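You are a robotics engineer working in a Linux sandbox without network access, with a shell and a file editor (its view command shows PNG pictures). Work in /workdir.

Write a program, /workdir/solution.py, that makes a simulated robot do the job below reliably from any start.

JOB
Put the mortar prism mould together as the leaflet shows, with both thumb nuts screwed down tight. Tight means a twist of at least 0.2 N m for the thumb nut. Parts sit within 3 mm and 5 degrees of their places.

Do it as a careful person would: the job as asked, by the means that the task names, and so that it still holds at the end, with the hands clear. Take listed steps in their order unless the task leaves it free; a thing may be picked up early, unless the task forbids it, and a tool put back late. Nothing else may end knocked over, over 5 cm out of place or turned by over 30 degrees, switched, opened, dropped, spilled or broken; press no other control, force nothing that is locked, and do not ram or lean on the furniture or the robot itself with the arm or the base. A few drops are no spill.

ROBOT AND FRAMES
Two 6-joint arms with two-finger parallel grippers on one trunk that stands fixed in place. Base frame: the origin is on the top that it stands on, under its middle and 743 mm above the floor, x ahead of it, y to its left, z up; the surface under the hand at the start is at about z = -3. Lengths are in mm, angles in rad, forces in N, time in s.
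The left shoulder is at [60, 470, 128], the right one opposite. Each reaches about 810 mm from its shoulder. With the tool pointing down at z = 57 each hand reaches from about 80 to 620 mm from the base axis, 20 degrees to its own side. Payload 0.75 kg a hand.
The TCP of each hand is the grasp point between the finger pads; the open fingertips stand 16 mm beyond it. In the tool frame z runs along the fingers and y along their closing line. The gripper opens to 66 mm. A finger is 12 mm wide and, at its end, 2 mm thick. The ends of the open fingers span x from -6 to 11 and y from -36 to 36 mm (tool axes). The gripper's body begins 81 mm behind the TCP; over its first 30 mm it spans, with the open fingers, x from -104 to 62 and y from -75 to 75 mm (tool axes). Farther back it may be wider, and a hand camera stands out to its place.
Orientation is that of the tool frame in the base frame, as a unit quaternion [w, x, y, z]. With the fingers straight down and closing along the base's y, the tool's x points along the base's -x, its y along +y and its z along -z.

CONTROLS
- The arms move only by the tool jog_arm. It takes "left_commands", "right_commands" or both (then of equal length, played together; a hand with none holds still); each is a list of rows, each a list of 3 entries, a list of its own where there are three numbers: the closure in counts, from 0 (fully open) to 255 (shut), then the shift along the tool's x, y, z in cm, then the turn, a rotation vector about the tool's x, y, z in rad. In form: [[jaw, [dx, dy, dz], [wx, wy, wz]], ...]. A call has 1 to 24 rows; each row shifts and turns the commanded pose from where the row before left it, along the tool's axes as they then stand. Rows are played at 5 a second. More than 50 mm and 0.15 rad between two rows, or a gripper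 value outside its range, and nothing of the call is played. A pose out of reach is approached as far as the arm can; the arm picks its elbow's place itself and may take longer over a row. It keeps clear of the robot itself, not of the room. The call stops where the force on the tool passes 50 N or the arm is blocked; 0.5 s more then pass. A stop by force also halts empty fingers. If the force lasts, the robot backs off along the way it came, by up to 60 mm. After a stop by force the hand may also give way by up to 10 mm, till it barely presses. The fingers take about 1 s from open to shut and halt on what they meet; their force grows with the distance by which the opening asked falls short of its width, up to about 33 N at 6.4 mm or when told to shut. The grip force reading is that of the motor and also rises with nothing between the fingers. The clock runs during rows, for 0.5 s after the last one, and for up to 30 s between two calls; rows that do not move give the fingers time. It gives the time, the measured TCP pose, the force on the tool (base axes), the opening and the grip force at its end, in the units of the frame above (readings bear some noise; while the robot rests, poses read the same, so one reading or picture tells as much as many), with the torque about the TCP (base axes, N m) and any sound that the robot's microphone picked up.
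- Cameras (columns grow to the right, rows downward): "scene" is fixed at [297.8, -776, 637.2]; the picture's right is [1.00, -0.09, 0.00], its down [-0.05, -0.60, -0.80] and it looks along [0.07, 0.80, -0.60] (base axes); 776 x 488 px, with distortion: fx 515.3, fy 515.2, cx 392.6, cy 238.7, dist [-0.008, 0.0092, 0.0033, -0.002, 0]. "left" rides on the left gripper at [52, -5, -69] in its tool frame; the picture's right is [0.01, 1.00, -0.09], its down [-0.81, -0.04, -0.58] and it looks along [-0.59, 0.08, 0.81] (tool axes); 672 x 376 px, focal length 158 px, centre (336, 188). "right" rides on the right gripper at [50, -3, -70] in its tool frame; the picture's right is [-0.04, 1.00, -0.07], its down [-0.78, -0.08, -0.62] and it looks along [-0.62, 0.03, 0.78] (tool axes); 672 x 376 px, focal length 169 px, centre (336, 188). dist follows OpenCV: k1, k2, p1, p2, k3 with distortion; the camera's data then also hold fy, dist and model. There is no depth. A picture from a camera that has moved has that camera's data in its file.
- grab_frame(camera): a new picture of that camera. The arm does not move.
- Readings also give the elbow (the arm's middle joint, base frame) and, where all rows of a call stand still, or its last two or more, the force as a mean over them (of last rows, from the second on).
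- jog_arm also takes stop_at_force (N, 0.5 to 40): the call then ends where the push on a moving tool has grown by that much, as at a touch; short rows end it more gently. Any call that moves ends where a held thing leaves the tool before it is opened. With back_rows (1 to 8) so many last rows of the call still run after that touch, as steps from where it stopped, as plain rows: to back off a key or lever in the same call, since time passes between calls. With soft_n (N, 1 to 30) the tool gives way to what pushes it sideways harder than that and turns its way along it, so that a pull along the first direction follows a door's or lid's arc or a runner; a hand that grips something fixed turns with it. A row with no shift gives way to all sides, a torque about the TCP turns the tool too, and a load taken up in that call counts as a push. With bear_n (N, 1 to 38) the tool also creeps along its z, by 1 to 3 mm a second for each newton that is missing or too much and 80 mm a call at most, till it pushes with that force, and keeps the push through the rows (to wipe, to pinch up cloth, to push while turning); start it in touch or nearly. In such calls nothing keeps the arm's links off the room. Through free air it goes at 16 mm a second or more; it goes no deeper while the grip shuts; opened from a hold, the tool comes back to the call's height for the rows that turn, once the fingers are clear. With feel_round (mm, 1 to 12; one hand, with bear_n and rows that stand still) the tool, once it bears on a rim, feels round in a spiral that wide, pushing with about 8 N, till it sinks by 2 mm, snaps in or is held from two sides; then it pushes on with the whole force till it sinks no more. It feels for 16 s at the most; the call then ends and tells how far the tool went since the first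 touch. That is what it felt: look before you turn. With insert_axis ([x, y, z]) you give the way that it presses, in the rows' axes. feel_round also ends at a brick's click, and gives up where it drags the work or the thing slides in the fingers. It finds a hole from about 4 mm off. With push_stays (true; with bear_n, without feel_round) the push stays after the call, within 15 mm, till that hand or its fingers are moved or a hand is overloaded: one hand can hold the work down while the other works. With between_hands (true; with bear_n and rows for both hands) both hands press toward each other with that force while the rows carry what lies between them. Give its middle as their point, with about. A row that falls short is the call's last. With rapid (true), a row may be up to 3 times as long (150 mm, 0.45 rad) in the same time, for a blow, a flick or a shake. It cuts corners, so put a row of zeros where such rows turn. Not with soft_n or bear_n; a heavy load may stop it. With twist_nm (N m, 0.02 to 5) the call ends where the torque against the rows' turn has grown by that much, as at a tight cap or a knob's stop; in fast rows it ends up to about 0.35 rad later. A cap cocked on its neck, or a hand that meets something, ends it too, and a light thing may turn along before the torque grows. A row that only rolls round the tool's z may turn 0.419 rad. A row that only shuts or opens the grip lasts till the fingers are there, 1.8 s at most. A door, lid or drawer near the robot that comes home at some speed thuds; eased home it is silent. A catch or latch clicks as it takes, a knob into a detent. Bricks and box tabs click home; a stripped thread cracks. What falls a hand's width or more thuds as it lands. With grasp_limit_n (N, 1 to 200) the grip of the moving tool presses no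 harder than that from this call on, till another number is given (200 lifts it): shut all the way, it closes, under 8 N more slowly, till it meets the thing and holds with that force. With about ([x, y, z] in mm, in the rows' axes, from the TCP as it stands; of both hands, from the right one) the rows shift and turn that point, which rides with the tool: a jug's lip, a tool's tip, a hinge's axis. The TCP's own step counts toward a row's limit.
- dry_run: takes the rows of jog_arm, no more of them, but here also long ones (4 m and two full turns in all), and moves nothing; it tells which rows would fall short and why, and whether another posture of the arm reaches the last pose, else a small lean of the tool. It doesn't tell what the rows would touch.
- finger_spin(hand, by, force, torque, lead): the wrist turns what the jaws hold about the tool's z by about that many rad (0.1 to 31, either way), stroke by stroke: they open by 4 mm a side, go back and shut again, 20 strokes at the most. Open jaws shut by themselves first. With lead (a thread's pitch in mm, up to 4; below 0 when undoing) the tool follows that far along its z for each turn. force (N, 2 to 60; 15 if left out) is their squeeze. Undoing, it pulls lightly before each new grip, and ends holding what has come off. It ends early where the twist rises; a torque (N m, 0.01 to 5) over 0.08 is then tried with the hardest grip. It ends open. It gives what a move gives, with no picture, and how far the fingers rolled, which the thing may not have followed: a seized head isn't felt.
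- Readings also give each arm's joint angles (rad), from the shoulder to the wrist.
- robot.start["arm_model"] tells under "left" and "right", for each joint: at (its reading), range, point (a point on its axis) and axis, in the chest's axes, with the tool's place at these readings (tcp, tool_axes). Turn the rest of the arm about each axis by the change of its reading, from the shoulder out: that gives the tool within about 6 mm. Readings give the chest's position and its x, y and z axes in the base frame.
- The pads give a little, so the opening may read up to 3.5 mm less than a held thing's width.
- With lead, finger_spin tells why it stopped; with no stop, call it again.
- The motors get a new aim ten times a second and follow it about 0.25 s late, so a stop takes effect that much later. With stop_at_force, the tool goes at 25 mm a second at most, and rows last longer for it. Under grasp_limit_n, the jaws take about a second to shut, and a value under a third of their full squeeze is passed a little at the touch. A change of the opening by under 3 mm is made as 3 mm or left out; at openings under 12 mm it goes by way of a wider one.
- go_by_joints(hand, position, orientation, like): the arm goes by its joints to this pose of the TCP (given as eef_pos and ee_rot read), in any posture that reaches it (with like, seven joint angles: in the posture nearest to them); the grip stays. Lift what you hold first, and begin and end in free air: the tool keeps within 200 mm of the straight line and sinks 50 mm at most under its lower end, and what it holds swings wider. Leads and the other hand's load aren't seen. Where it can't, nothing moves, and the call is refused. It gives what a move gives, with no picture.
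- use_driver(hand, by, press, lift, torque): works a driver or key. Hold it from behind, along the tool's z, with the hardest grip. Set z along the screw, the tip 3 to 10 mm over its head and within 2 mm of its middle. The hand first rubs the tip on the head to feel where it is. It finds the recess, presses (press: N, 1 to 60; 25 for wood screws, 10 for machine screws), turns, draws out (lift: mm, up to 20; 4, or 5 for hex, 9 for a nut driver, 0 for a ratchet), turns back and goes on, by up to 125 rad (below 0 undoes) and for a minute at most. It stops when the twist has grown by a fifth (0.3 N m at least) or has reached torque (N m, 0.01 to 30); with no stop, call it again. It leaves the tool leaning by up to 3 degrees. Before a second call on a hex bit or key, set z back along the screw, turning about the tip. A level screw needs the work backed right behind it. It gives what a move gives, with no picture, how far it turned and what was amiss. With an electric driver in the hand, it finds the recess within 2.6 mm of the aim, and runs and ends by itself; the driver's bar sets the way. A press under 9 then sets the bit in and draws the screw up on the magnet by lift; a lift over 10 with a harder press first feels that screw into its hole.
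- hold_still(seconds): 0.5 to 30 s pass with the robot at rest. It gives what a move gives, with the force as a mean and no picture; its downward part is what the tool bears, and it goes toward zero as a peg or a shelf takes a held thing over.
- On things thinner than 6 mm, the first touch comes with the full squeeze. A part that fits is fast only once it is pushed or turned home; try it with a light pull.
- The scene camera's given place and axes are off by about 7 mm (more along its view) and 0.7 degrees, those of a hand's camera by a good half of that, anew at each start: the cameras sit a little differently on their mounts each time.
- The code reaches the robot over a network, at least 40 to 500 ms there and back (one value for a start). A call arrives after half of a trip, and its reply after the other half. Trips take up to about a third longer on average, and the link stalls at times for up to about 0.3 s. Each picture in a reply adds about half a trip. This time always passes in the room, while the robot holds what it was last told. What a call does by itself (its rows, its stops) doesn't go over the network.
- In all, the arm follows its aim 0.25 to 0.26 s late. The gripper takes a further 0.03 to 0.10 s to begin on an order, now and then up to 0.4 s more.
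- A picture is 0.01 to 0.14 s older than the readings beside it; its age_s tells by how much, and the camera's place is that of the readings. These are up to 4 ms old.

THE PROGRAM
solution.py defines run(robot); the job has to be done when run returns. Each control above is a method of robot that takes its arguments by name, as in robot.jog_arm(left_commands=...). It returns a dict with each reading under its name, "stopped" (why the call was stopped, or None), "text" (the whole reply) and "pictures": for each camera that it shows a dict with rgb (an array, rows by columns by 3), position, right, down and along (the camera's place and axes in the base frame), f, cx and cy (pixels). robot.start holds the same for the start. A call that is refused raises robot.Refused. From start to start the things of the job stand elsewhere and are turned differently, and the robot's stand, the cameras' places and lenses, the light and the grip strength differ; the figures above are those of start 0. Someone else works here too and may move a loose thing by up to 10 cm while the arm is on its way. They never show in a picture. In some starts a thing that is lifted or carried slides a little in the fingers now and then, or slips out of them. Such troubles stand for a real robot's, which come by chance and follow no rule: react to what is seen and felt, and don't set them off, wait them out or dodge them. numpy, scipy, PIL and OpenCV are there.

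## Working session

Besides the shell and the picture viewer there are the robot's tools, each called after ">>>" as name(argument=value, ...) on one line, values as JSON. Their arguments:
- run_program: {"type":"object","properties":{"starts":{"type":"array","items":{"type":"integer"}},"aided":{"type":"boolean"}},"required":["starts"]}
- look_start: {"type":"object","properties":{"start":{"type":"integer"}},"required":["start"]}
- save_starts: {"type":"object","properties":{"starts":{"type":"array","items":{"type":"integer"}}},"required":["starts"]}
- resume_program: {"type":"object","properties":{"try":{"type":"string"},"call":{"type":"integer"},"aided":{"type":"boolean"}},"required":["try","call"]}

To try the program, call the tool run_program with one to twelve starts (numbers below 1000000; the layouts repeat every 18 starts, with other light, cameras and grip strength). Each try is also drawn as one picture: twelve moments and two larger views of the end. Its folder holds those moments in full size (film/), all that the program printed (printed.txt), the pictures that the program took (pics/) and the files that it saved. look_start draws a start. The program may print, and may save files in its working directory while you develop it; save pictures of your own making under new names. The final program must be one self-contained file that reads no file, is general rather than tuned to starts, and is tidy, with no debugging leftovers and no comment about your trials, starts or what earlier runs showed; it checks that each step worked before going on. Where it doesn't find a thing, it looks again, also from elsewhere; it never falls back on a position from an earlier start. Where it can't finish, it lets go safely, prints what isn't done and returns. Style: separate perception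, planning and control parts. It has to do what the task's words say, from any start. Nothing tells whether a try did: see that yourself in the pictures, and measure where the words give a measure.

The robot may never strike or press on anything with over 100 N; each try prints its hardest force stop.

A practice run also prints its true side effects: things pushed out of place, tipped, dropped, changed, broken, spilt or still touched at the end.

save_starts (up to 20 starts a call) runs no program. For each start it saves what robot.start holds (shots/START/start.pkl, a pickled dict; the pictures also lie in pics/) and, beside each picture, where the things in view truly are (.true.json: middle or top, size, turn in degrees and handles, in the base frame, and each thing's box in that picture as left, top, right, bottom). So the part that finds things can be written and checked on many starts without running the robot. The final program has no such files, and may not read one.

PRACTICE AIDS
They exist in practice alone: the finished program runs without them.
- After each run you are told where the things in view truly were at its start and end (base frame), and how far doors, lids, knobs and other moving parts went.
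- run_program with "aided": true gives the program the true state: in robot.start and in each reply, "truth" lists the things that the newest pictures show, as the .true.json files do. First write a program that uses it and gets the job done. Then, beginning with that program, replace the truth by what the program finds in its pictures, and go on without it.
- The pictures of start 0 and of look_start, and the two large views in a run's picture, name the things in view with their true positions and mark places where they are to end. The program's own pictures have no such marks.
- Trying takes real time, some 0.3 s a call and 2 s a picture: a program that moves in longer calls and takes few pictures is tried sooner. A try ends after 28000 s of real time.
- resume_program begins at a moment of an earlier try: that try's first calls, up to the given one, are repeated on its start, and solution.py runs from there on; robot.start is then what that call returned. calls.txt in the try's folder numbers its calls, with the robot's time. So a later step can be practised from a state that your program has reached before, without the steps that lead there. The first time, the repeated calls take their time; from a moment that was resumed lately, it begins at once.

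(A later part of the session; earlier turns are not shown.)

```bash
cd /workdir/dev && cat src/00_head.py src/10_shapes.py src/20_model.py
```

```text
"""Assemble the mortar prism mould: two end plates, two thumb nuts, four dividers.

The file has five parts: geometry and models, perception, planning, control, and the job.
Lengths are in mm and angles in rad; poses are 4 x 4 matrices in the robot's base frame.
"""
import itertools
import math
from collections import defaultdict, namedtuple
from functools import cached_property, partial

import cv2
import numpy as np
from scipy.spatial.transform import Rotation

DEG = math.pi / 180
UP = np.array([0.0, 0.0, 1.0])


class Trouble(Exception):
    """A step did not work as it should."""


# ======================================================================================
# Geometry and models
# ======================================================================================

def pose(rotation=np.eye(3), position=(0, 0, 0)):
    matrix = np.eye(4)
    matrix[:3, :3] = rotation
    matrix[:3, 3] = position
    return matrix


def shift(x=0.0, y=0.0, z=0.0):
    return pose(position=(x, y, z))


def turn(x=0.0, y=0.0, z=0.0):
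    """The pose of a rotation vector."""
    return pose(cv2.Rodrigues(np.array([x, y, z], float))[0])


def down(yaw=0.0):
    """A tool that points straight down."""
    return turn(z=yaw) @ turn(y=math.pi)


def twist(six):
    """The pose of a shift and a rotation vector."""
    return pose(cv2.Rodrigues(np.array(six[3:], float))[0], six[:3])


def inverse(matrix):
    return np.linalg.inv(matrix)


def carry(matrix, points):
    return np.asarray(points, float) @ matrix[:3, :3].T + matrix[:3, 3]


def rotation_vector(matrix):
    return Rotation.from_matrix(matrix[:3, :3]).as_rotvec()


def difference(goal, now):
    """Shift and rotation vector, in base axes, that lead from one pose to another."""
    return np.r_[goal[:3, 3] - now[:3, 3], rotation_vector(goal[:3, :3] @ now[:3, :3].T)]


def between(start, end, share):
    step = difference(end, start) * share
    return pose(turn(*step[3:])[:3, :3] @ start[:3, :3], start[:3, 3] + step[:3])


def along(start, end):
    """The frame at the start of a line, with x along it and z as upright as can be."""
    x = unit(np.subtract(end, start))
    y = unit(np.cross(UP, x))
    return pose(np.column_stack([x, y, np.cross(x, y)]), start)


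def norm(vector):
    return float(np.linalg.norm(vector))


def unit(vector):
    return np.asarray(vector, float) / max(norm(vector), 1e-9)


def heading(vector):
    return math.atan2(vector[1], vector[0])


def lean(matrix):
    """Angle between a pose's z axis and the vertical."""
    return math.acos(np.clip(matrix[2, 2], -1, 1))


class Shape:
    """A body made of boxes and upright cylinders, with sample points on its sharp edges."""

    def __init__(self, middle=(0, 0, 0), brass=False):
        self.middle = np.array(middle, float)
        self.brass = brass                   # known by its colour's outline, not by all its edges
        self.boxes = []                      # (low corner, high corner)
        self.cylinders = []                  # (x, y, radius, bottom, top)
        self.flanks = []                     # (radius, heights) on the outline of a round body
        self.ridges = []                     # (start, end) of the long edges by which it is found
        self.samples = np.zeros((0, 7))      # point, direction of the edge, trust

    def line(self, start, end, count, trust=1.0):
        start, end = np.array(start, float), np.array(end, float)
        share = np.arange(1, count + 1)[:, None] / (count + 1)
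        rest = np.tile(np.r_[unit(end - start), trust], (count, 1))
        self.samples = np.vstack([self.samples, np.c_[start + share * (end - start), rest]])

    def rectangle(self, x, y, z, counts, trust=1.0):
        for side in (-1, 1):
            self.line((-x, side * y, z), (x, side * y, z), counts[0], trust)
            self.line((side * x, -y, z), (side * x, y, z), counts[1], trust)

    def circle(self, x, y, z, radius, count, trust=1.0):
        angle = (np.arange(count) + 0.5) * 2 * math.pi / count
        cos, sin, one = np.cos(angle), np.sin(angle), np.ones(count)
        ring = np.c_[x + radius * cos, y + radius * sin, z * one, -sin, cos, 0 * one, trust * one]
        self.samples = np.vstack([self.samples, ring])

    def edges(self, eye):
        """The edge samples, with those of the outline that round bodies show to this eye."""
        rows = [self.samples]
        for radius, heights in self.flanks:
            spread = math.acos(min(1.0, radius / max(norm(eye[:2]), 1e-6)))
            for angle in (heading(eye) - spread, heading(eye) + spread):
                x, y = radius * math.cos(angle), radius * math.sin(angle)
                rows.append([(x, y, z, 0, 0, 1, 1) for z in heights])
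        return np.vstack(rows)

    @cached_property
    def skin(self):
        """Some points on the main faces, each with the face's normal."""
        rows = []
        for (low, high), normal in itertools.product(self.boxes[:2], np.vstack([np.eye(3), -np.eye(3)])):
            middle, half = np.add(low, high) / 2, np.subtract(high, low) / 2
            shares = [[n] if n else [0] if h < 8 else [-0.75, 0.75] if h < 40 else [-0.9, -0.3, 0.3, 0.9]
                      for n, h in zip(normal, half)]
            rows += [np.r_[middle + half * share, normal] for share in itertools.product(*shares)]
        for (x, y, radius, bottom, top), (u, v) in itertools.product(self.cylinders, ((1, 0), (0, 1), (-1, 0), (0, -1))):
            rows.append((x + radius * u, y + radius * v, (bottom + top) / 2, u, v, 0))
        return np.array(rows)

    def hides(self, points, eye, margin):
        """Which points the body, grown by the margin, hides from the eye."""
        ray = eye - points
        ray[np.abs(ray) < 1e-9] = 1e-9
        hidden = np.zeros(len(points), bool)
        for low, high in self.boxes:
            a, b = (np.subtract(low, margin) - points) / ray, (np.add(high, margin) - points) / ray
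            hidden |= np.minimum(a, b).max(1).clip(0) < np.maximum(a, b).min(1).clip(None, 1)
        for x, y, radius, bottom, top in self.cylinders:
            offset = points[:, :2] - (x, y)
            square = (ray[:, :2] ** 2).sum(1)
            middle = -(offset * ray[:, :2]).sum(1) / square
            half = np.sqrt((middle ** 2 - ((offset ** 2).sum(1) - (radius + margin) ** 2) / square).clip(0))
            a, b = (bottom - margin - points[:, 2]) / ray[:, 2], (top + margin - points[:, 2]) / ray[:, 2]
            hidden |= (np.maximum(middle - half, np.minimum(a, b)).clip(0)
                       < np.minimum(middle + half, np.maximum(a, b)).clip(None, 1))
        return hidden

    def distance(self, points):
        """Distance of each point from the body, below zero inside it."""
        excesses = [np.maximum(low - points, points - high) for low, high in self.boxes]
        for x, y, radius, bottom, top in self.cylinders:
            excesses.append(np.c_[np.hypot(points[:, 0] - x, points[:, 1] - y) - radius,
                                  np.maximum(bottom - points[:, 2], points[:, 2] - top)])
        return np.min([np.linalg.norm(e.clip(0), axis=1) + e.max(1).clip(None, 0) for e in excesses], 0)


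# The kit's proportions, for walls 40 high. Its true scale is measured.
WALL_HEIGHT = 40.0
BASE_X, BASE_Y, BASE_THICKNESS = 140.0, 95.0, 14.0
STUD_X, STUD_TOP, PIN_Y = 111.9, 18.3, 24.1
WALL_INNER, GROOVE_FLOOR, WALL_OUTER, WALL_Y = -31.05, -27.65, -20.1, 86.0
FOOT_END, FOOT_Y, FOOT_TOP = 13.8, 33.0, 5.0
GROOVES = (-75.3, -25.1, 25.1, 75.3)
DIVIDER_X, DIVIDER_Y, RACK_TOP = 82.5, 4.8, 9.0
NUT_TOP, HEAD_BOTTOM, FLANGE_TOP = 51.5, 37.5, 4.0
HEAD_RADIUS, SHAFT_RADIUS, FLANGE_RADIUS = 13.5, 6.9, 10.2
LEAFLET_X, LEAFLET_LENGTH, LEAFLET_SLOPE = 210.0, 322.0, 53.5 * DEG


def base_shape():
    """Origin: the middle of the top face; x runs from stud to stud."""
    shape = Shape()
    shape.boxes.append(((-BASE_X, -BASE_Y, -BASE_THICKNESS), (BASE_X, BASE_Y, 0)))
    shape.ridges = [((-BASE_X, BASE_Y, 0), (BASE_X, BASE_Y, 0)), ((BASE_X, -BASE_Y, 0), (BASE_X, BASE_Y, 0))]
    shape.rectangle(BASE_X, BASE_Y, 0, (60, 40))
    shape.rectangle(BASE_X, BASE_Y, -BASE_THICKNESS, (30, 20), 0.1)
    for x in (-STUD_X, STUD_X):
        shape.cylinders.append((x, 0, 3, 0, STUD_TOP))
        shape.circle(x, 0, STUD_TOP, 3, 12)
        for y in (-PIN_Y, PIN_Y):
            shape.circle(x, y, 8, 1.5, 6)
    return shape


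def plate_shape():
    """Origin: the lower end of the stud hole; x points from the wall to the foot."""
    shape = Shape((WALL_OUTER, 0, WALL_HEIGHT / 2))
    shape.boxes += [((GROOVE_FLOOR, -WALL_Y, 0), (WALL_OUTER, WALL_Y, WALL_HEIGHT)),
                    ((GROOVE_FLOOR, -FOOT_Y, 0), (FOOT_END, FOOT_Y, FOOT_TOP))]
    shape.ridges = [((x, -WALL_Y, z), (x, WALL_Y, z)) for x in (WALL_OUTER, WALL_INNER) for z in (WALL_HEIGHT, 0)]
    marks = [-WALL_Y] + [y + side * 6.7 for y in GROOVES for side in (-1, 1)] + [WALL_Y]
    for start, end in zip(marks[::2], marks[1::2]):
        shape.boxes.append(((WALL_INNER, start, 0), (WALL_OUTER, end, WALL_HEIGHT)))
        shape.line((WALL_INNER, start, WALL_HEIGHT), (WALL_INNER, end, WALL_HEIGHT), int(end - start) // 3)
        shape.line((WALL_INNER, start, 0), (WALL_INNER, end, 0), int(end - start) // 8, 0.1)
    for y in GROOVES:
        shape.line((GROOVE_FLOOR, y - 6.7, WALL_HEIGHT), (GROOVE_FLOOR, y + 6.7, WALL_HEIGHT), 3)
        for side in (-1, 1):
            shape.line((WALL_INNER, y + side * 6.7, WALL_HEIGHT), (GROOVE_FLOOR, y + side * 6.7, WALL_HEIGHT), 2)
            shape.line((WALL_INNER, y + side * 5.4, 0), (WALL_INNER, y + side * 5.4, 35), 4, 0.5)
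    for side in (-1, 1):
        shape.line((WALL_INNER, side * WALL_Y, WALL_HEIGHT), (WALL_OUTER, side * WALL_Y, WALL_HEIGHT), 4)
        for x in (WALL_INNER, WALL_OUTER):
            shape.line((x, side * WALL_Y, 0), (x, side * WALL_Y, WALL_HEIGHT), 6, 0.5)
        shape.line((WALL_OUTER, side * FOOT_Y, 0), (WALL_OUTER, side * WALL_Y, 0), 6, 0.1)
        shape.line((WALL_OUTER, side * FOOT_Y, FOOT_TOP), (FOOT_END, side * FOOT_Y, FOOT_TOP), 10)
        shape.circle(0, side * PIN_Y, FOOT_TOP, 3.4, 12)
    shape.circle(0, 0, FOOT_TOP, 4.5, 14)
    shape.line((WALL_OUTER, -WALL_Y, WALL_HEIGHT), (WALL_OUTER, WALL_Y, WALL_HEIGHT), 44)
    shape.line((WALL_OUTER, -FOOT_Y, FOOT_TOP), (WALL_OUTER, FOOT_Y, FOOT_TOP), 10, 0.5)
    shape.line((FOOT_END, -FOOT_Y, FOOT_TOP), (FOOT_END, FOOT_Y, FOOT_TOP), 18)
    return shape


def divider_shape():
    """Origin: the middle of the lower edge; x runs along it."""
    shape = Shape((0, 0, WALL_HEIGHT / 2))
    shape.boxes.append(((-DIVIDER_X, -DIVIDER_Y, 0), (DIVIDER_X, DIVIDER_Y, WALL_HEIGHT)))
    shape.ridges = [((-DIVIDER_X, DIVIDER_Y, WALL_HEIGHT), (DIVIDER_X, DIVIDER_Y, WALL_HEIGHT))]
    shape.rectangle(DIVIDER_X, DIVIDER_Y, WALL_HEIGHT, (40, 7))
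    shape.rectangle(DIVIDER_X, DIVIDER_Y, 0, (10, 2), 0.1)
    for x, y in itertools.product((-DIVIDER_X, DIVIDER_X), (-DIVIDER_Y, DIVIDER_Y)):
        shape.line((x, y, 0), (x, y, WALL_HEIGHT), 8, 0.5)
    return shape


def nut_shape():
    """Origin: the mouth of the bore; z points to the knurled head."""
    shape = Shape((0, 0, NUT_TOP / 2), brass=True)
    for radius, bottom, top, count in ((FLANGE_RADIUS, 0, FLANGE_TOP, 2),
                                       (SHAFT_RADIUS, FLANGE_TOP, HEAD_BOTTOM, 14),
                                       (HEAD_RADIUS, HEAD_BOTTOM, NUT_TOP, 6)):
        shape.cylinders.append((0, 0, radius, bottom, top))
        shape.flanks.append((radius, np.linspace(bottom, top, count + 2)[1:-1]))
        if radius > SHAFT_RADIUS:
            shape.circle(0, 0, bottom, radius, int(2.4 * radius))
            shape.circle(0, 0, top, radius, int(2.4 * radius))
    return shape


def leaflet_shape():
    """Origin: the middle of the lower edge; y runs up the sheet. The box includes its stand."""
    shape = Shape((0, LEAFLET_LENGTH / 2, 0))
    shape.boxes.append(((-LEAFLET_X, 0, -150), (LEAFLET_X, LEAFLET_LENGTH, 0)))
    shape.ridges = [((-LEAFLET_X, 0, 0), (LEAFLET_X, 0, 0))]
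    shape.rectangle(LEAFLET_X, LEAFLET_LENGTH / 2, 0, (50, 40))
    shape.samples[:, :3] += shape.middle
    return shape


def block_shape(low, high):
    shape = Shape(np.add(low, high) / 2)
    shape.boxes.append((low, high))
    return shape


def post_shape(radius, height):
    shape = Shape((0, 0, height / 2))
    shape.cylinders.append((0, 0, radius, 0, height))
    return shape


def finger_corners(opening, side):
    """A finger's outline as its camera sees it: knee, tip (three corners) and heel, in the tool frame."""
    corners = np.array([(19.67, 23.34, -35), (9.7, 1.67, 14.5), (9.7, 0, 14.5), (0.1, -0.1, 14.25), (-24.06, 6.63, -52)])
    return (corners + (0, opening / 2, 0)) * (1, side, 1)


def fingers_shape(opening):
    shape = Shape()
    for side in (-1, 1):
        knee, outer, front, back, heel = finger_corners(opening, side)
        shape.line(knee, outer, 25)
        shape.line(front, back, 6)
        shape.line(back, heel, 25)
    return shape


BASE, PLATE, DIVIDER, NUT, LEAFLET, RACK = "base", "end plate", "divider", "thumb nut", "leaflet", "rack"
SHAPES = {BASE: base_shape(), PLATE: plate_shape(), DIVIDER: divider_shape(), NUT: nut_shape(),
          LEAFLET: leaflet_shape(), RACK: block_shape((-80, -92, 0), (180, 92, RACK_TOP - 1))}
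KIT = {PLATE: 2, NUT: 2, DIVIDER: 4}     # in the leaflet's order
GRIP_WIDTH = {PLATE: WALL_OUTER - WALL_INNER, DIVIDER: 2 * DIVIDER_Y, NUT: 2 * HEAD_RADIUS}
# The mast between the arms with its foot, and the arms' feet.
ROBOT_BODIES = [(shift(0, 10), post_shape(58, 70)), (shift(45, 10) @ turn(y=-0.34), post_shape(30, 600)),
                *((shift(60, y), shape) for y in (-470, 470)
                  for shape in (block_shape((-200, -102, 0), (102, 102, 20)), post_shape(68, 110)))]
WEIGHT = {PLATE: 6.3, DIVIDER: 5.0, NUT: 1.0}


class Unknown:
    """Numbers that are fitted to the pictures, with what is expected of them beforehand."""

    def __init__(self, spread, expected=0.0):
        self.spread = np.array(spread, float, ndmin=1)
        self.expected = np.zeros(len(self.spread)) + expected
        self.value = self.expected.copy()


def pose_spread(across, height, tilt, yaw):
    return np.array([across, across, height, tilt, tilt, yaw])


MOVING_JOINTS = [0, 1, 3, 4, 5, 6]


def joint_distance(start, end):
    """About how far the arm's parts go between two postures."""
    return norm((end - start) * (550, 450, 350, 250, 250, 290))


class ArmModel:
    """One arm's kinematics, with the errors that lie between its readings and the truth.

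    The joints are waist, shoulder, elbow, forearm roll, wrist pitch and wrist roll. Both arms
    count them the same way round, from the arm stretched straight up.
    """

    def __init__(self, start, side):
        data = start["arm_model"][side]
        points = np.array(data["point"]) + start["chest position"]
        self.side = side
        self.shoulder, elbow, wrist = points[[1, 3, 5]]
        tool = pose(Rotation.from_matrix(np.transpose(data["tool_axes"])).as_matrix(), start[side + "_eef_pos"])
        self.lengths = (norm(elbow - self.shoulder), norm(wrist - elbow), norm(tool[:3, 3] - wrist))
        mirror = np.sign(data["axis"][0][2])
        ahead, _, above = carry(turn(z=-mirror * data["at"][0]), elbow - self.shoulder)
        self.signs = np.array([mirror, 1, 1, mirror, 1, mirror])
        self.zero = (math.atan2(ahead, above) - data["at"][1]) * np.array([0, 1, -1, 0, 0, 0])
        self.limits = np.take(data["range"], MOVING_JOINTS, 0) + self.zero[:, None]
        self.given_mount = inverse(tool) @ camera_pose(start["pictures"][side])
        self.mount_error = Unknown([4, 4, 9, 0.4 * DEG, 0.4 * DEG, 0.4 * DEG])
        self.joint_error = Unknown(np.array([1.5, 1.5, 1.5, 3, 3, 4]) * DEG)
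        self.sag = Unknown([0.01, 0.01, 0.01])
        self.stand_error = Unknown([1.5, 1.5, 1.5, 0.2 * DEG, 0.2 * DEG, 0.01 * DEG])
        self.drift = None
        self.forget_drift()

    def forget_drift(self, share=1.0):
        """The drift is the error left at one place and load; it is fitted anew at each."""
        self.drift = Unknown(share * pose_spread(1.2, 1.5, 0.35 * DEG, 0.35 * DEG))

    def unknowns(self):
        return [self.mount_error, self.joint_error, self.sag, self.stand_error]

    def mount(self):
        return self.given_mount @ twist(self.mount_error.value)

    def chain(self, joints):
        """The tool's pose as the robot reckons it, and each joint's axis and place."""
        rotation, place, axes, places = np.eye(3), self.shoulder, [], []
        upper, fore, hand = self.lengths
        for angle, axis, length in zip(joints, (2, 1, 1, 2, 1, 2), (0, upper, fore, 0, hand, 0)):
            cos, sin = math.cos(angle), math.sin(angle)
            axes.append(rotation[:, axis])
            places.append(place)
            rotation = rotation @ (((cos, -sin, 0), (sin, cos, 0), (0, 0, 1)) if axis == 2
                                   else ((cos, 0, sin), (0, 1, 0), (-sin, 0, cos)))
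            place = place + length * rotation[:, 2]
        return pose(rotation, place), np.array(axes), np.array(places)

    def reckoned(self, joints):
        return self.chain(joints)[0]

    def jacobian(self, joints, point):
        _, axes, places = self.chain(joints)
        return np.vstack([np.cross(axes, point - places).T, axes.T])

    def solve(self, tool):
        """The joints for a reckoned pose; beyond reach, those of the stretched arm."""
        upper, fore, hand = self.lengths
        x, y, z = tool[:3, 3] - hand * tool[:3, 2] - self.shoulder
        elbow = math.acos(max(-1, min(1, (x * x + y * y + z * z - upper ** 2 - fore ** 2) / (2 * upper * fore))))
        shoulder = math.atan2(math.hypot(x, y), z) - math.atan2(fore * math.sin(elbow), upper + fore * math.cos(elbow))
        waist = math.atan2(y, x)
        rest = (turn(z=waist) @ turn(y=shoulder + elbow)).T @ tool
        return np.array([waist, shoulder, elbow, math.atan2(rest[1, 2], rest[0, 2]),
                         math.atan2(math.hypot(rest[0, 2], rest[1, 2]), rest[2, 2]),
                         math.atan2(rest[2, 1], -rest[2, 0])])

    def read(self, reading):
        """The joints in a reply: the encoders' coarse steps, refined by the tool's position."""
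        joints = np.take(reading[self.side + "_joint angles"], MOVING_JOINTS) * self.signs + self.zero
        place = self.reckoned(joints)[:3, 3]
        effect = self.jacobian(joints, place)[:3]
        miss = reading[self.side + "_eef_pos"] - place
        return joints + effect.T @ np.linalg.solve(effect @ effect.T + 120 ** 2 * np.eye(3), miss)

    def bend(self, joints):
        """How far the true joints lie from their readings."""
        _, axes, places = self.chain(joints)
        levers = np.cross(places[5] - places[[1, 2, 4]], -UP) / self.lengths[0]
        bend = self.joint_error.value.copy()
        bend[[1, 2, 4]] += self.sag.value * (levers * axes[[1, 2, 4]]).sum(1)
        return bend

    def tool(self, joints, drift=None):
        """Where the tool truly is at these readings."""
        return (twist(self.stand_error.value) @ self.reckoned(joints + self.bend(joints))
                @ twist((drift or self.drift).value))

    def joints_for(self, tool):
        """The readings at which the tool truly has this pose."""
        true = self.solve(inverse(twist(self.stand_error.value)) @ tool @ inverse(twist(self.drift.value)))
        return true - self.bend(true - self.joint_error.value)

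    def leeway(self, joints):
        """How far a posture is from the joints' stops, a stretched elbow and a straight wrist."""
        return min((joints - self.limits[:, 0]).min(), (self.limits[:, 1] - joints).min(),
                   joints[2] - 0.25, joints[4] - 0.3)


class Part:
    """A thing of the kit. Its pose counts from its parent: the bench, the base, or a hand that holds it."""

    def __init__(self, name, scale, parent, local, spread, shape=None):
        self.name, self.scale, self.shape = name, scale, shape or SHAPES[name]
        self.parent = self.pivot = self.anchor = self.error = None
        self.seat = None                     # which seat of the mould it has, if any
        self.tight = False                   # of a nut
        self.place(parent, local, spread)

    def place(self, parent, local, spread):
        """The spread counts along the parent's axes, and about the part's middle or the TCP that holds it."""
        self.parent, self.error = parent, Unknown(spread)
        self.pivot = np.eye(4) if self.held else shift(*carry(local, self.size * self.shape.middle))
        self.anchor = inverse(self.pivot) @ local

    @property
    def size(self):
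        return self.scale.value[0]

    @property
    def fitted(self):
        return self.seat is not None

    @property
    def held(self):
        return isinstance(self.parent, ArmModel)

    def local(self):
        return self.pivot @ twist(self.error.value) @ self.anchor

    def pose(self):
        """In the base frame, or in the tool frame while it is held."""
        return self.local() if self.held else self.parent.pose() @ self.local()

    def matrix(self):
        """Like pose, for points of the unscaled shape."""
        return self.pose() * (self.size, self.size, self.size, 1)

    def middle(self):
        return carry(self.matrix(), self.shape.middle)

    def outline(self):
        return carry(self.matrix(), self.shape.samples[::3, :3])

    def distance(self, points):
        return self.size * self.shape.distance(carry(inverse(self.matrix()), points))

    def unknowns(self):
        return [self.error, self.scale] + ([] if self.held else self.parent.unknowns())


class Bench:
    def __init__(self):
        self.height = Unknown(6.0, -3.0)

    def pose(self):
        return shift(z=self.height.value[0])

    def unknowns(self):
        return [self.height]


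# A place for a part: its pose on the parent, and the height over it from which something guides it.
Place = namedtuple("Place", "parent local entry")


def place_pose(place):
    return place.parent.pose() @ place.local


def seats(base, name):
    """The places that the leaflet gives to the parts of this name."""
    if name == DIVIDER:
        return [Place(base, shift(y=y * base.size), WALL_HEIGHT * base.size) for y in GROOVES]
    height = FOOT_TOP * (name == NUT)
    return [Place(base, turn(z=yaw) @ shift(STUD_X * base.size, 0, height * base.size), (STUD_TOP + 1.7 - height) * base.size)
            for yaw in (0, math.pi)]


def height_over(part, place):
    return part.middle()[2] - carry(place_pose(place), part.size * part.shape.middle)[2]


def is_in(part, seat):
    """Whether a part sits in a seat. A nut need only have the stud in its bore."""
    relative = inverse(place_pose(seat)) @ part.matrix()
    if part.name == NUT:
        return norm(relative[:2, 3]) < 3.5 and relative[2, 3] < 10 * part.size and lean(part.pose()) < 12 * DEG
    return np.abs(part.shape.distance(carry(relative, part.shape.skin[:, :3]) / part.size)).max() * part.size < 2.8
```

```bash
cd /workdir/dev && cat src/30_view.py src/35_search.py
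```

```text
# ======================================================================================
# Perception
# ======================================================================================

GAMMA = 2.2


def camera_pose(picture):
    axes = np.column_stack([picture["right"], picture["down"], picture["along"]])
    return pose(Rotation.from_matrix(axes).as_matrix(), picture["position"])


def edge_field(image, floor, blur):
    """Per pixel, how clearly an edge runs there (0 to 1), as a vector at twice its normal's angle."""
    gx, gy = cv2.Sobel(image, -1, 1, 0) / 8, cv2.Sobel(image, -1, 0, 1) / 8
    xx, yy, xy = (gx * gx).sum(2), (gy * gy).sum(2), (gx * gy).sum(2)
    return cv2.GaussianBlur(np.dstack([xx - yy, 2 * xy]) / (xx + yy + floor)[..., None], (0, 0), blur)


def fall_field(image, floor, blur):
    """Per pixel, how clearly the value falls there (0 to 1), as a vector down the slope."""
    fall = -np.dstack([cv2.Sobel(image, -1, 1, 0), cv2.Sobel(image, -1, 0, 1)]) / 8
    square = (fall ** 2).sum(2, keepdims=True)
    return cv2.GaussianBlur(fall * np.sqrt(square) / (square + floor), (0, 0), blur)


def normals_of(directions):
    return directions[..., ::-1] * (1, -1) / (np.linalg.norm(directions, axis=-1, keepdims=True) + 1e-12)


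def doubled(normals):
    return np.stack([normals[..., 0] ** 2 - normals[..., 1] ** 2, 2 * normals.prod(-1)], -1)


class View:
    """A picture of a hand camera, with the arm's readings at that time."""

    def __init__(self, model, picture, opening):
        self.model, self.rgb, self.opening = model, picture["rgb"], opening
        self.focal, self.centre = picture["f"], np.array([picture["cx"], picture["cy"]]) - 0.5
        self.joints = model.solve(camera_pose(picture) @ inverse(model.given_mount))
        self.drift = model.drift
        self.wobble = Unknown(pose_spread(0.25, 0.25, 0.1 * DEG, 0.1 * DEG))
        self.light = cv2.GaussianBlur((self.rgb.astype(np.float32) / 255) ** GAMMA, (0, 0), 0.6)
        logs = np.log(cv2.GaussianBlur(self.rgb.astype(np.float32), (0, 0), 0.6) + 15)
        self.brass = logs[..., 1] - logs[..., 2]     # highest on the nuts, whatever the shading
        self.warmth = logs[..., 0] - logs[..., 2]    # lowest on steel and paper
        self.clear = self.mask_fingers()
        self.strange, self.steel = self.clear, None  # see Scene.sort_pixels

    def mask_fingers(self):
        """Mark the pixels that show the room rather than the hand."""
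        height, width = self.rgb.shape[:2]
        hand = np.zeros((height, width), np.uint8)
        for side in (-1, 1):
            corners = self.project(carry(self.frames()[1], finger_corners(self.opening, side)))
            knee, heel = corners[0], corners[-1]
            outline = np.vstack([corners, heel + (0, height), (knee[0] + side * width, 2 * height),
                                 knee + (side * width, -0.05 * width)])
            cv2.fillPoly(hand, [outline.round().astype(np.int32)], 1)
        hand[[0, -1]] = hand[:, [0, -1]] = 1
        return cv2.dilate(hand, np.ones((5, 5), np.uint8)) == 0

    def unknowns(self):
        return self.model.unknowns() + [self.drift, self.wobble]

    def tool(self):
        return self.model.tool(self.joints, self.drift) @ twist(self.wobble.value)

    def frames(self):
        """The matrices that lead into the camera's frame: from the base frame, and from the tool frame."""
        mount = self.model.mount()
        return inverse(np.array([self.tool() @ mount, mount]))

    def project(self, points):
        return points[..., :2] / np.maximum(points[..., 2:], 1) * self.focal + self.centre

    def lookup(self, image, pixels):
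        index = np.clip(np.round(pixels), 0, (image.shape[1] - 1, image.shape[0] - 1)).astype(int)
        return image[index[..., 1], index[..., 0]]

    def pixels(self, points):
        return self.project(carry(self.frames()[0], points))

    def at_height(self, pixels, heights):
        """Where the rays through these pixels meet those heights."""
        camera = inverse(self.frames()[0])
        rays = np.insert((pixels - self.centre) / self.focal, 2, 1, -1) @ camera[:3, :3].T
        return camera[:3, 3] + rays * ((heights - camera[2, 3]) / np.minimum(rays[..., 2], -1e-3))[..., None]

    @cached_property
    def edge_field(self):
        return edge_field(255 * self.light ** (1 / GAMMA), 40, 1.5) * self.clear[..., None]

    @cached_property
    def brass_field(self):
        return fall_field(self.brass, 1e-3, 1.5) * self.clear[..., None]

    @cached_property
    def segments(self):
        """The straight edges in the picture, as pairs of pixels."""
        images = cv2.cvtColor(self.rgb, cv2.COLOR_RGB2GRAY), (200 * self.warmth + 70).clip(0, 255).astype(np.uint8)
        found = [cv2.createLineSegmentDetector().detect(image)[0] for image in images]
        ends = np.vstack([np.zeros((0, 2, 2))] + [lines.reshape(-1, 2, 2) for lines in found if lines is not None])
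        return ends[(np.linalg.norm(ends[:, 0] - ends[:, 1], axis=1) > 25) & self.lookup(self.clear, ends.mean(1))]

    def explained(self, parts):
        """Mark the pixels on the edges of these parts."""
        mask = np.zeros(self.clear.shape, np.uint8)
        for part in parts:
            if not part.held:
                _, pixels, normals, _ = self.visible_edges(part, parts)
                dashes = pixels[:, None] + normals_of(normals)[:, None] * [[-3], [3]]
                cv2.polylines(mask, list(dashes.round().astype(np.int32)), False, 1, 2)
        return mask > 0

    def strange_segments(self):
        return self.segments[self.lookup(self.strange, np.linspace(self.segments[:, 0], self.segments[:, 1], 12)).mean(0) > 0.4]

    def support(self, pixels, normals, brass=False):
        """How well the picture bears out new edges with these normals at these pixels, from -1 to 1."""
        field, way = (self.brass_field, normals) if brass else (self.edge_field, doubled(normals))
        return (self.lookup(field, pixels) * way).sum(-1) * self.lookup(self.strange, pixels)

    def shows(self, points, others):
        """Which of these points are in sight."""
        shown, eye = self.lookup(self.clear, self.pixels(points)), inverse(self.frames()[0])[:3, 3]
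        for other in others:
            back = inverse(other.matrix())
            shown[shown] = ~other.shape.hides(carry(back, points[shown]), carry(back, eye), 10 * (other.name not in KIT))
        return shown

    def visible_edges(self, part, others=()):
        """The part's edge samples in sight: their points, pixels, normals in the picture and trust."""
        frames = self.frames()
        matrix = frames[int(part.held)] @ part.matrix()
        eye = inverse(matrix)[:3, 3]
        samples = part.shape.edges(eye)
        seen = carry(matrix, samples[:, :3])
        pixels = self.project(seen)
        keep = self.lookup(self.clear, pixels) & (seen[:, 2] > 20) & ~part.shape.hides(samples[:, :3], eye, -0.03)
        for other in others:
            if other is not part and keep.any() and (not other.held or other.parent is self.model):
                back = inverse(frames[int(other.held)] @ other.matrix())
                keep[keep] = ~other.shape.hides(carry(back, 0.98 * seen[keep]), back[:3, 3], 1.0)
        normals = normals_of(self.project(carry(matrix, samples[keep, :3] + 0.1 * samples[keep, 3:6])) - pixels[keep])
        edges = samples[keep, :3], pixels[keep], normals, samples[keep, 6]
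        if not part.shape.brass:
            return edges
        inside, outside = (part.shape.hides(carry(inverse(matrix), 3 * seen[keep] + step * normals @ np.eye(2, 3)), eye, 0)
                           for step in (-3, 3))
        normals[outside] *= -1
        return tuple(values[inside != outside] for values in edges)

    def find_edges(self, pixels, normals, reach, brass=False):
        """Look for an edge along each normal; gives its offset and how clear it is (0 to 1)."""
        steps = np.arange(-reach - 1, reach + 1.01, 0.5)
        line = pixels[:, None] + steps[:, None] * normals[:, None]
        aside = 0.8 * normals[:, None, ::-1] * (1, -1)
        profile = sum(cv2.remap(self.brass if brass else self.light, (line + k * aside).astype(np.float32), None,
                                cv2.INTER_CUBIC, borderMode=cv2.BORDER_REPLICATE) for k in (-1, 0, 1)) / 3
        fall = profile[:, :-2] - profile[:, 2:]
        slope = fall.clip(0) if brass else np.linalg.norm(fall, axis=2)
        gain = 330 if brass else 255 / GAMMA * profile[:, 2:-2].mean(2).clip(0.004) ** (1 / GAMMA - 1)
        before, here, after, steps = slope[:, :-2], slope[:, 1:-1], slope[:, 2:], steps[2:-2]
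        contrast = gain * here * ((here >= before) & (here > after) & self.lookup(self.clear, line[:, 2:-2]))
        best = (contrast / (contrast + 15) * np.exp(-0.5 * (steps / (0.6 * reach)) ** 2)).argmax(1)
        before, here, after, contrast = (a[np.arange(len(best)), best] for a in (before, here, after, contrast))
        peak = (0.25 * (before - after) / np.minimum(before - 2 * here + after, -1e-9)).clip(-0.3, 0.3)
        return steps[best] + peak, contrast ** 2 / (contrast ** 2 + 100)


def agreement(views, part, others=(), within=0.8, doubt=10.0):
    """The share of a part's edges in sight that the pictures show where they should be; less if they are few."""
    found, count = 0.0, doubt
    for view in views:
        _, pixels, normals, trust = view.visible_edges(part, others)
        if len(pixels):
            offsets, clearness = view.find_edges(pixels, normals, 2.5, part.shape.brass)
            found += (trust * clearness * (np.abs(offsets) < within * (1 + 0.5 * part.shape.brass))).sum()
            count += trust.sum()
    return found / count


def in_sight(view, part, others=()):
    """How much of a part's edges a picture can show."""
    return view.visible_edges(part, others)[3].sum()


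def novelty(views, part, others):
    """The share of a part's edges in sight that are not those of other parts."""
    new, count = 0.0, 1e-9
    for view in views:
        _, pixels, _, trust = view.visible_edges(part, others)
        new += trust[~view.lookup(view.explained(others), pixels)].sum()
        count += trust.sum()
    return new / count


def near(views, part, count=5):
    """The views that show much of a part from nearby, the best first."""
    distances = {view: norm(view.tool()[:3, 3] - part.middle()) for view in views}
    worths = {view: view.lookup(view.clear, view.pixels(part.outline())).mean() / (distance + 90) ** 2
              for view, distance in distances.items() if distance < 430}
    return sorted(filter(worths.get, worths), key=worths.get, reverse=True)[:count]


def slopes(function, unknowns, columns):
    """A function's value and its slopes by those of its unknowns that have columns, per unit of spread."""
    value, used, rates = function(), [], []
    for unknown in dict.fromkeys(unknowns):
        for index, column in enumerate(columns.get(unknown, ())):
            kept = unknown.value[index]
            unknown.value[index] += 1e-3 * unknown.spread[index]
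            rates.append((function() - value) / 1e-3)
            unknown.value[index] = kept
            used.append(column)
    return value, used, np.reshape(rates, (len(used),) + value.shape)


def fit(sightings, unknowns, others=(), reaches=(4, 3, 2, 2, 1.5)):
    """Adjust the unknowns till the parts' edges lie on those in the pictures.

    Sightings are pairs of a view and a part; the others may hide them. Each reach is one round
    of looking for edges that many pixels off. Gives the unknowns' covariance.
    """
    ends = np.cumsum([len(unknown.value) for unknown in unknowns])
    columns = {unknown: range(end - len(unknown.value), end) for unknown, end in zip(unknowns, ends)}
    for reach in reaches:
        cameras = {view: slopes(view.frames, view.unknowns(), columns) for view in {s[0] for s in sightings}}
        bodies = {part: slopes(part.matrix, part.unknowns(), columns) for part in {s[1] for s in sightings}}
        blocks = []
        for view, part in sightings:
            points, pixels, normals, trust = view.visible_edges(part, others)
            if len(points) < 4:
                continue
            offsets, clearness = view.find_edges(pixels, normals, reach, part.shape.brass)
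            (frames, view_columns, frame_rates), (body, part_columns, body_rates) = cameras[view], bodies[part]
            frame = frames[int(part.held)]
            seen = carry(frame @ body, points)
            pull = np.c_[normals, -(normals * seen[:, :2]).sum(1) / seen[:, 2]] * view.focal / seen[:, 2:]
            by_entry = (pull[:, :, None] * np.c_[points, np.ones(len(points))][:, None]).reshape(-1, 12)
            rates = np.concatenate([frame_rates[:, int(part.held)] @ body, frame @ body_rates])
            blocks.append((view_columns + part_columns, by_entry @ rates[:, :3].reshape(-1, 12).T,
                           offsets, trust * clearness / 0.5 ** 2, part.shape.brass))
        strain = np.concatenate([(u.value - u.expected) / u.spread for u in unknowns])
        step = np.zeros(ends[-1])
        for width in (0.8, 0.4, 0.3, 0.3):
            normal, right = np.eye(ends[-1]), -strain
            for used, rows, offsets, weights, brass in blocks:
                weights = weights / (1 + ((offsets - rows @ step[used]) / (width * reach)) ** 2) ** 2
                weighted = rows.T * weights
                if brass:                    # colour bleeds, so an outline that is wider all round tells little
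                    weighted -= np.outer(weighted.sum(1), weights) / (weights.sum() + 10)
                normal[np.ix_(used, used)] += weighted @ rows
                right[used] += weighted @ offsets
            step = np.linalg.solve(normal, right)
        for unknown in unknowns:
            unknown.value += step[columns[unknown]] * unknown.spread
    spread = np.concatenate([unknown.spread for unknown in unknowns])
    return inverse(normal) * np.outer(spread, spread)


def best_shift(view, parts, others, radius):
    """The shift in pixels at which some parts' edges best match the picture's."""
    shifts, marks = np.array(list(itertools.product(np.arange(-radius, radius + 1, 2), repeat=2))), 0
    for part in parts:
        _, pixels, normals, trust = view.visible_edges(part, others)
        marks += view.support(pixels + shifts[:, None], normals, part.shape.brass) @ trust
    return shifts[marks.argmax()]


def best_of(unknowns, guesses, improve, judge):
    """Improve each guess at the first unknown and keep the outcome that is judged best; gives its mark."""
    start, outcomes = [unknown.value.copy() for unknown in unknowns], []
    for guess in guesses:
        for unknown, value in zip(unknowns, [guess] + start[1:]):
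            unknown.value = np.array(value, float)
        improve()
        outcomes.append((judge(), [unknown.value for unknown in unknowns]))
    mark, values = max(outcomes, key=lambda outcome: outcome[0])
    for unknown, value in zip(unknowns, values):
        unknown.value = value
    return mark


def fit_mount(model, pictures, opening):
    """Find the camera's place on the hand from its fingers, which stay sharp in a blend of pictures."""
    blend = dict(pictures[0], rgb=np.mean([picture["rgb"] for picture in pictures], 0))
    view = View(model, blend, opening)
    view.clear[3:-3, 3:-3] = True
    fingers = Part("fingers", Unknown(1, 1), model, np.eye(4), np.ones(6), fingers_shape(opening))
    best_of([model.mount_error], itertools.product((-5, 0, 5), (-5, 0, 5), (-20, -10, 0, 10, 20), [0], [0], [0]),
            lambda: fit([(view, fingers)], [model.mount_error], (), (14, 10, 8, 5, 3, 2)),
            lambda: agreement([view], fingers, within=0.4))
    return view, fingers



def straight_lines(views, end_heights, lengths, region):
    """The pictures' straight edges, but for those of known parts, as lines in the room, best first.

    Each gets that pair of heights for its ends which the other pictures bear out best.
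    """
    lines = []
    for view in views:
        ends = view.at_height(view.strange_segments()[:, None], np.array(end_heights))
        middle = ends[:, len(end_heights) // 2]
        length = np.linalg.norm(middle[:, 0] - middle[:, 1], axis=1)
        ends = ends[(lengths[0] < length) & (length < lengths[1]) & region(middle.mean(1))]
        support = np.zeros(ends.shape[:2])
        for other in views:
            first, last = np.moveaxis(other.pixels(ends), 2, 0)
            support += other.support(np.linspace(first, last, 10)[1:-1], normals_of(last - first)).mean(0)
        lines += [(marks.max() * norm(np.subtract(*pairs[marks.argmax()])), pairs[marks.argmax()])
                  for marks, pairs in zip(support, ends)]
    return [line for _, line in sorted(lines, key=lambda entry: -entry[0])]


def poses_on_lines(shape, size, lines, rolls):
    """The poses that lay one of a shape's ridges on one of the lines, end on end, rolled about it."""
    on_lines = [along(*line[::way]) for line in lines for way in (1, -1)]
    on_ridges = [turn(x=way * roll) @ inverse(along(*size * np.array(ridge[::way])))
                 for ridge in shape.ridges for way in (1, -1) for roll in rolls]
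    return (np.reshape(on_lines, (-1, 1, 4, 4)) @ np.array(on_ridges)).reshape(-1, 4, 4)


def rough_marks(views, shape, size, poses):
    """For many poses at once, how well the pictures bear out a steel shape's edges."""
    samples = shape.samples[shape.samples[:, 6] > 0.3][::3]
    points, ahead = (size * (samples[:, :3] + step * samples[:, 3:6]) @ poses[:, :3, :3].transpose(0, 2, 1)
                     + poses[:, None, :3, 3] for step in (0, 1))
    marks = np.zeros(len(poses))
    for view in views:
        pixels = view.pixels(points)
        marks += view.support(pixels, normals_of(view.pixels(ahead) - pixels)).clip(0) @ samples[:, 6]
    return marks


def brass_spots(views, height, region, count):
    """The places at this height that are brassier than nearly all round them, best first."""
    grid = np.insert(np.mgrid[0:720:4.0, -660:660:4.0].transpose(1, 2, 0), 2, height, -1)
    ring = [(round(7 * math.cos(angle)), round(7 * math.sin(angle))) for angle in np.arange(8) * math.pi / 4]
    total, weight = np.zeros(grid.shape[:2]), np.full(grid.shape[:2], 0.5)
    for view in views:
        pixels = view.pixels(grid)
        brass = cv2.blur(view.lookup(view.brass, pixels).clip(np.median(view.brass[view.clear])), (3, 3))
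        around = np.sort([np.roll(brass, step, (0, 1)) for step in ring], 0)[-3]
        seen = np.abs(view.lookup(view.steel, pixels)) * (250 / np.linalg.norm(grid - view.tool()[:3, 3], axis=2).clip(200)) ** 3
        total += seen * (brass - around)
        weight += seen
    contrast = total / weight * region(grid)
    peaks = np.argwhere((contrast == cv2.dilate(contrast, np.ones((9, 9), np.uint8))) & (contrast > 0))
    return [grid[tuple(peak)] for peak in sorted(peaks, key=lambda peak: -contrast[tuple(peak)])[:count]]


def nut_marks(views, size, poses):
    """For many poses at once, how well the pictures bear out a nut's brass flanks and ends."""
    heights = np.array([2, 10, 17, 24, 31, 40, 44, 49])[:, None]
    radii = np.array([FLANGE_RADIUS] + [SHAFT_RADIUS] * 4 + [HEAD_RADIUS] * 3)[:, None]
    axis, mouth, marks = poses[:, None, :3, 2], poses[:, None, :3, 3], np.zeros(len(poses))
    for view in views:
        aside = np.cross(axis, mouth - inverse(view.frames()[0])[:3, 3])
        aside /= np.linalg.norm(aside, axis=2, keepdims=True)
        for offset, outward in ((heights * axis + radii * aside, aside), (heights * axis - radii * aside, -aside),
                                (NUT_TOP * axis, axis), (0 * axis, -axis)):
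            pixels = view.pixels(mouth + size * offset)
            normals = view.pixels(mouth + size * offset + outward) - pixels
            marks += view.support(pixels, normals / (np.linalg.norm(normals, axis=2, keepdims=True) + 1e-9), True).sum(1)
    return marks


def ranked(poses, marks_of, middle):
    """The poses by their marks, with no more than a few at one place."""
    poses = poses[np.argsort(-marks_of(poses))]
    cells, counts = map(tuple, np.round((poses @ np.r_[middle, 1])[:, :2] / 25)), defaultdict(itertools.count)
    return poses[[next(counts[cell]) < 5 for cell in cells]]


def best_variants(poses, variants, marks_of):
    """For each pose, the best of these changes to it."""
    changed = poses[:, None] @ np.array(variants)
    return changed[np.arange(len(poses)), marks_of(changed.reshape(-1, 4, 4)).reshape(-1, len(variants)).argmax(1)]


def nuts_about(views, size, spot):
    """Poses of a nut that has one end at this spot, shaken into line with the pictures."""
    views = [view for view in views if view.lookup(view.clear, view.pixels(spot)) and norm(view.tool()[:3, 3] - spot) < 430]
    marks_of, random, middle = partial(nut_marks, views, size), np.random.default_rng(0), shift(z=size * NUT_TOP / 2)
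    ways = [turn(), turn(y=math.pi)] + [turn(z=yaw * DEG) @ turn(y=85 * DEG) for yaw in range(0, 360, 20)]
    poses = best_variants(shift(*spot) @ np.array(ways),
                          [shift(0, y, -z * size) for y in (-5, 0, 5) for z in (2, 10, 34, 40, 46)], marks_of)
    for reach in (3.0, 2.5, 1.5):
        shakes = reach * random.normal(0, [1, 1, 1, 0.04, 0.04, 0], (40, 6))
        poses = best_variants(poses, [turn()] + [middle @ twist(six) @ inverse(middle) for six in shakes], marks_of)
    return poses
```

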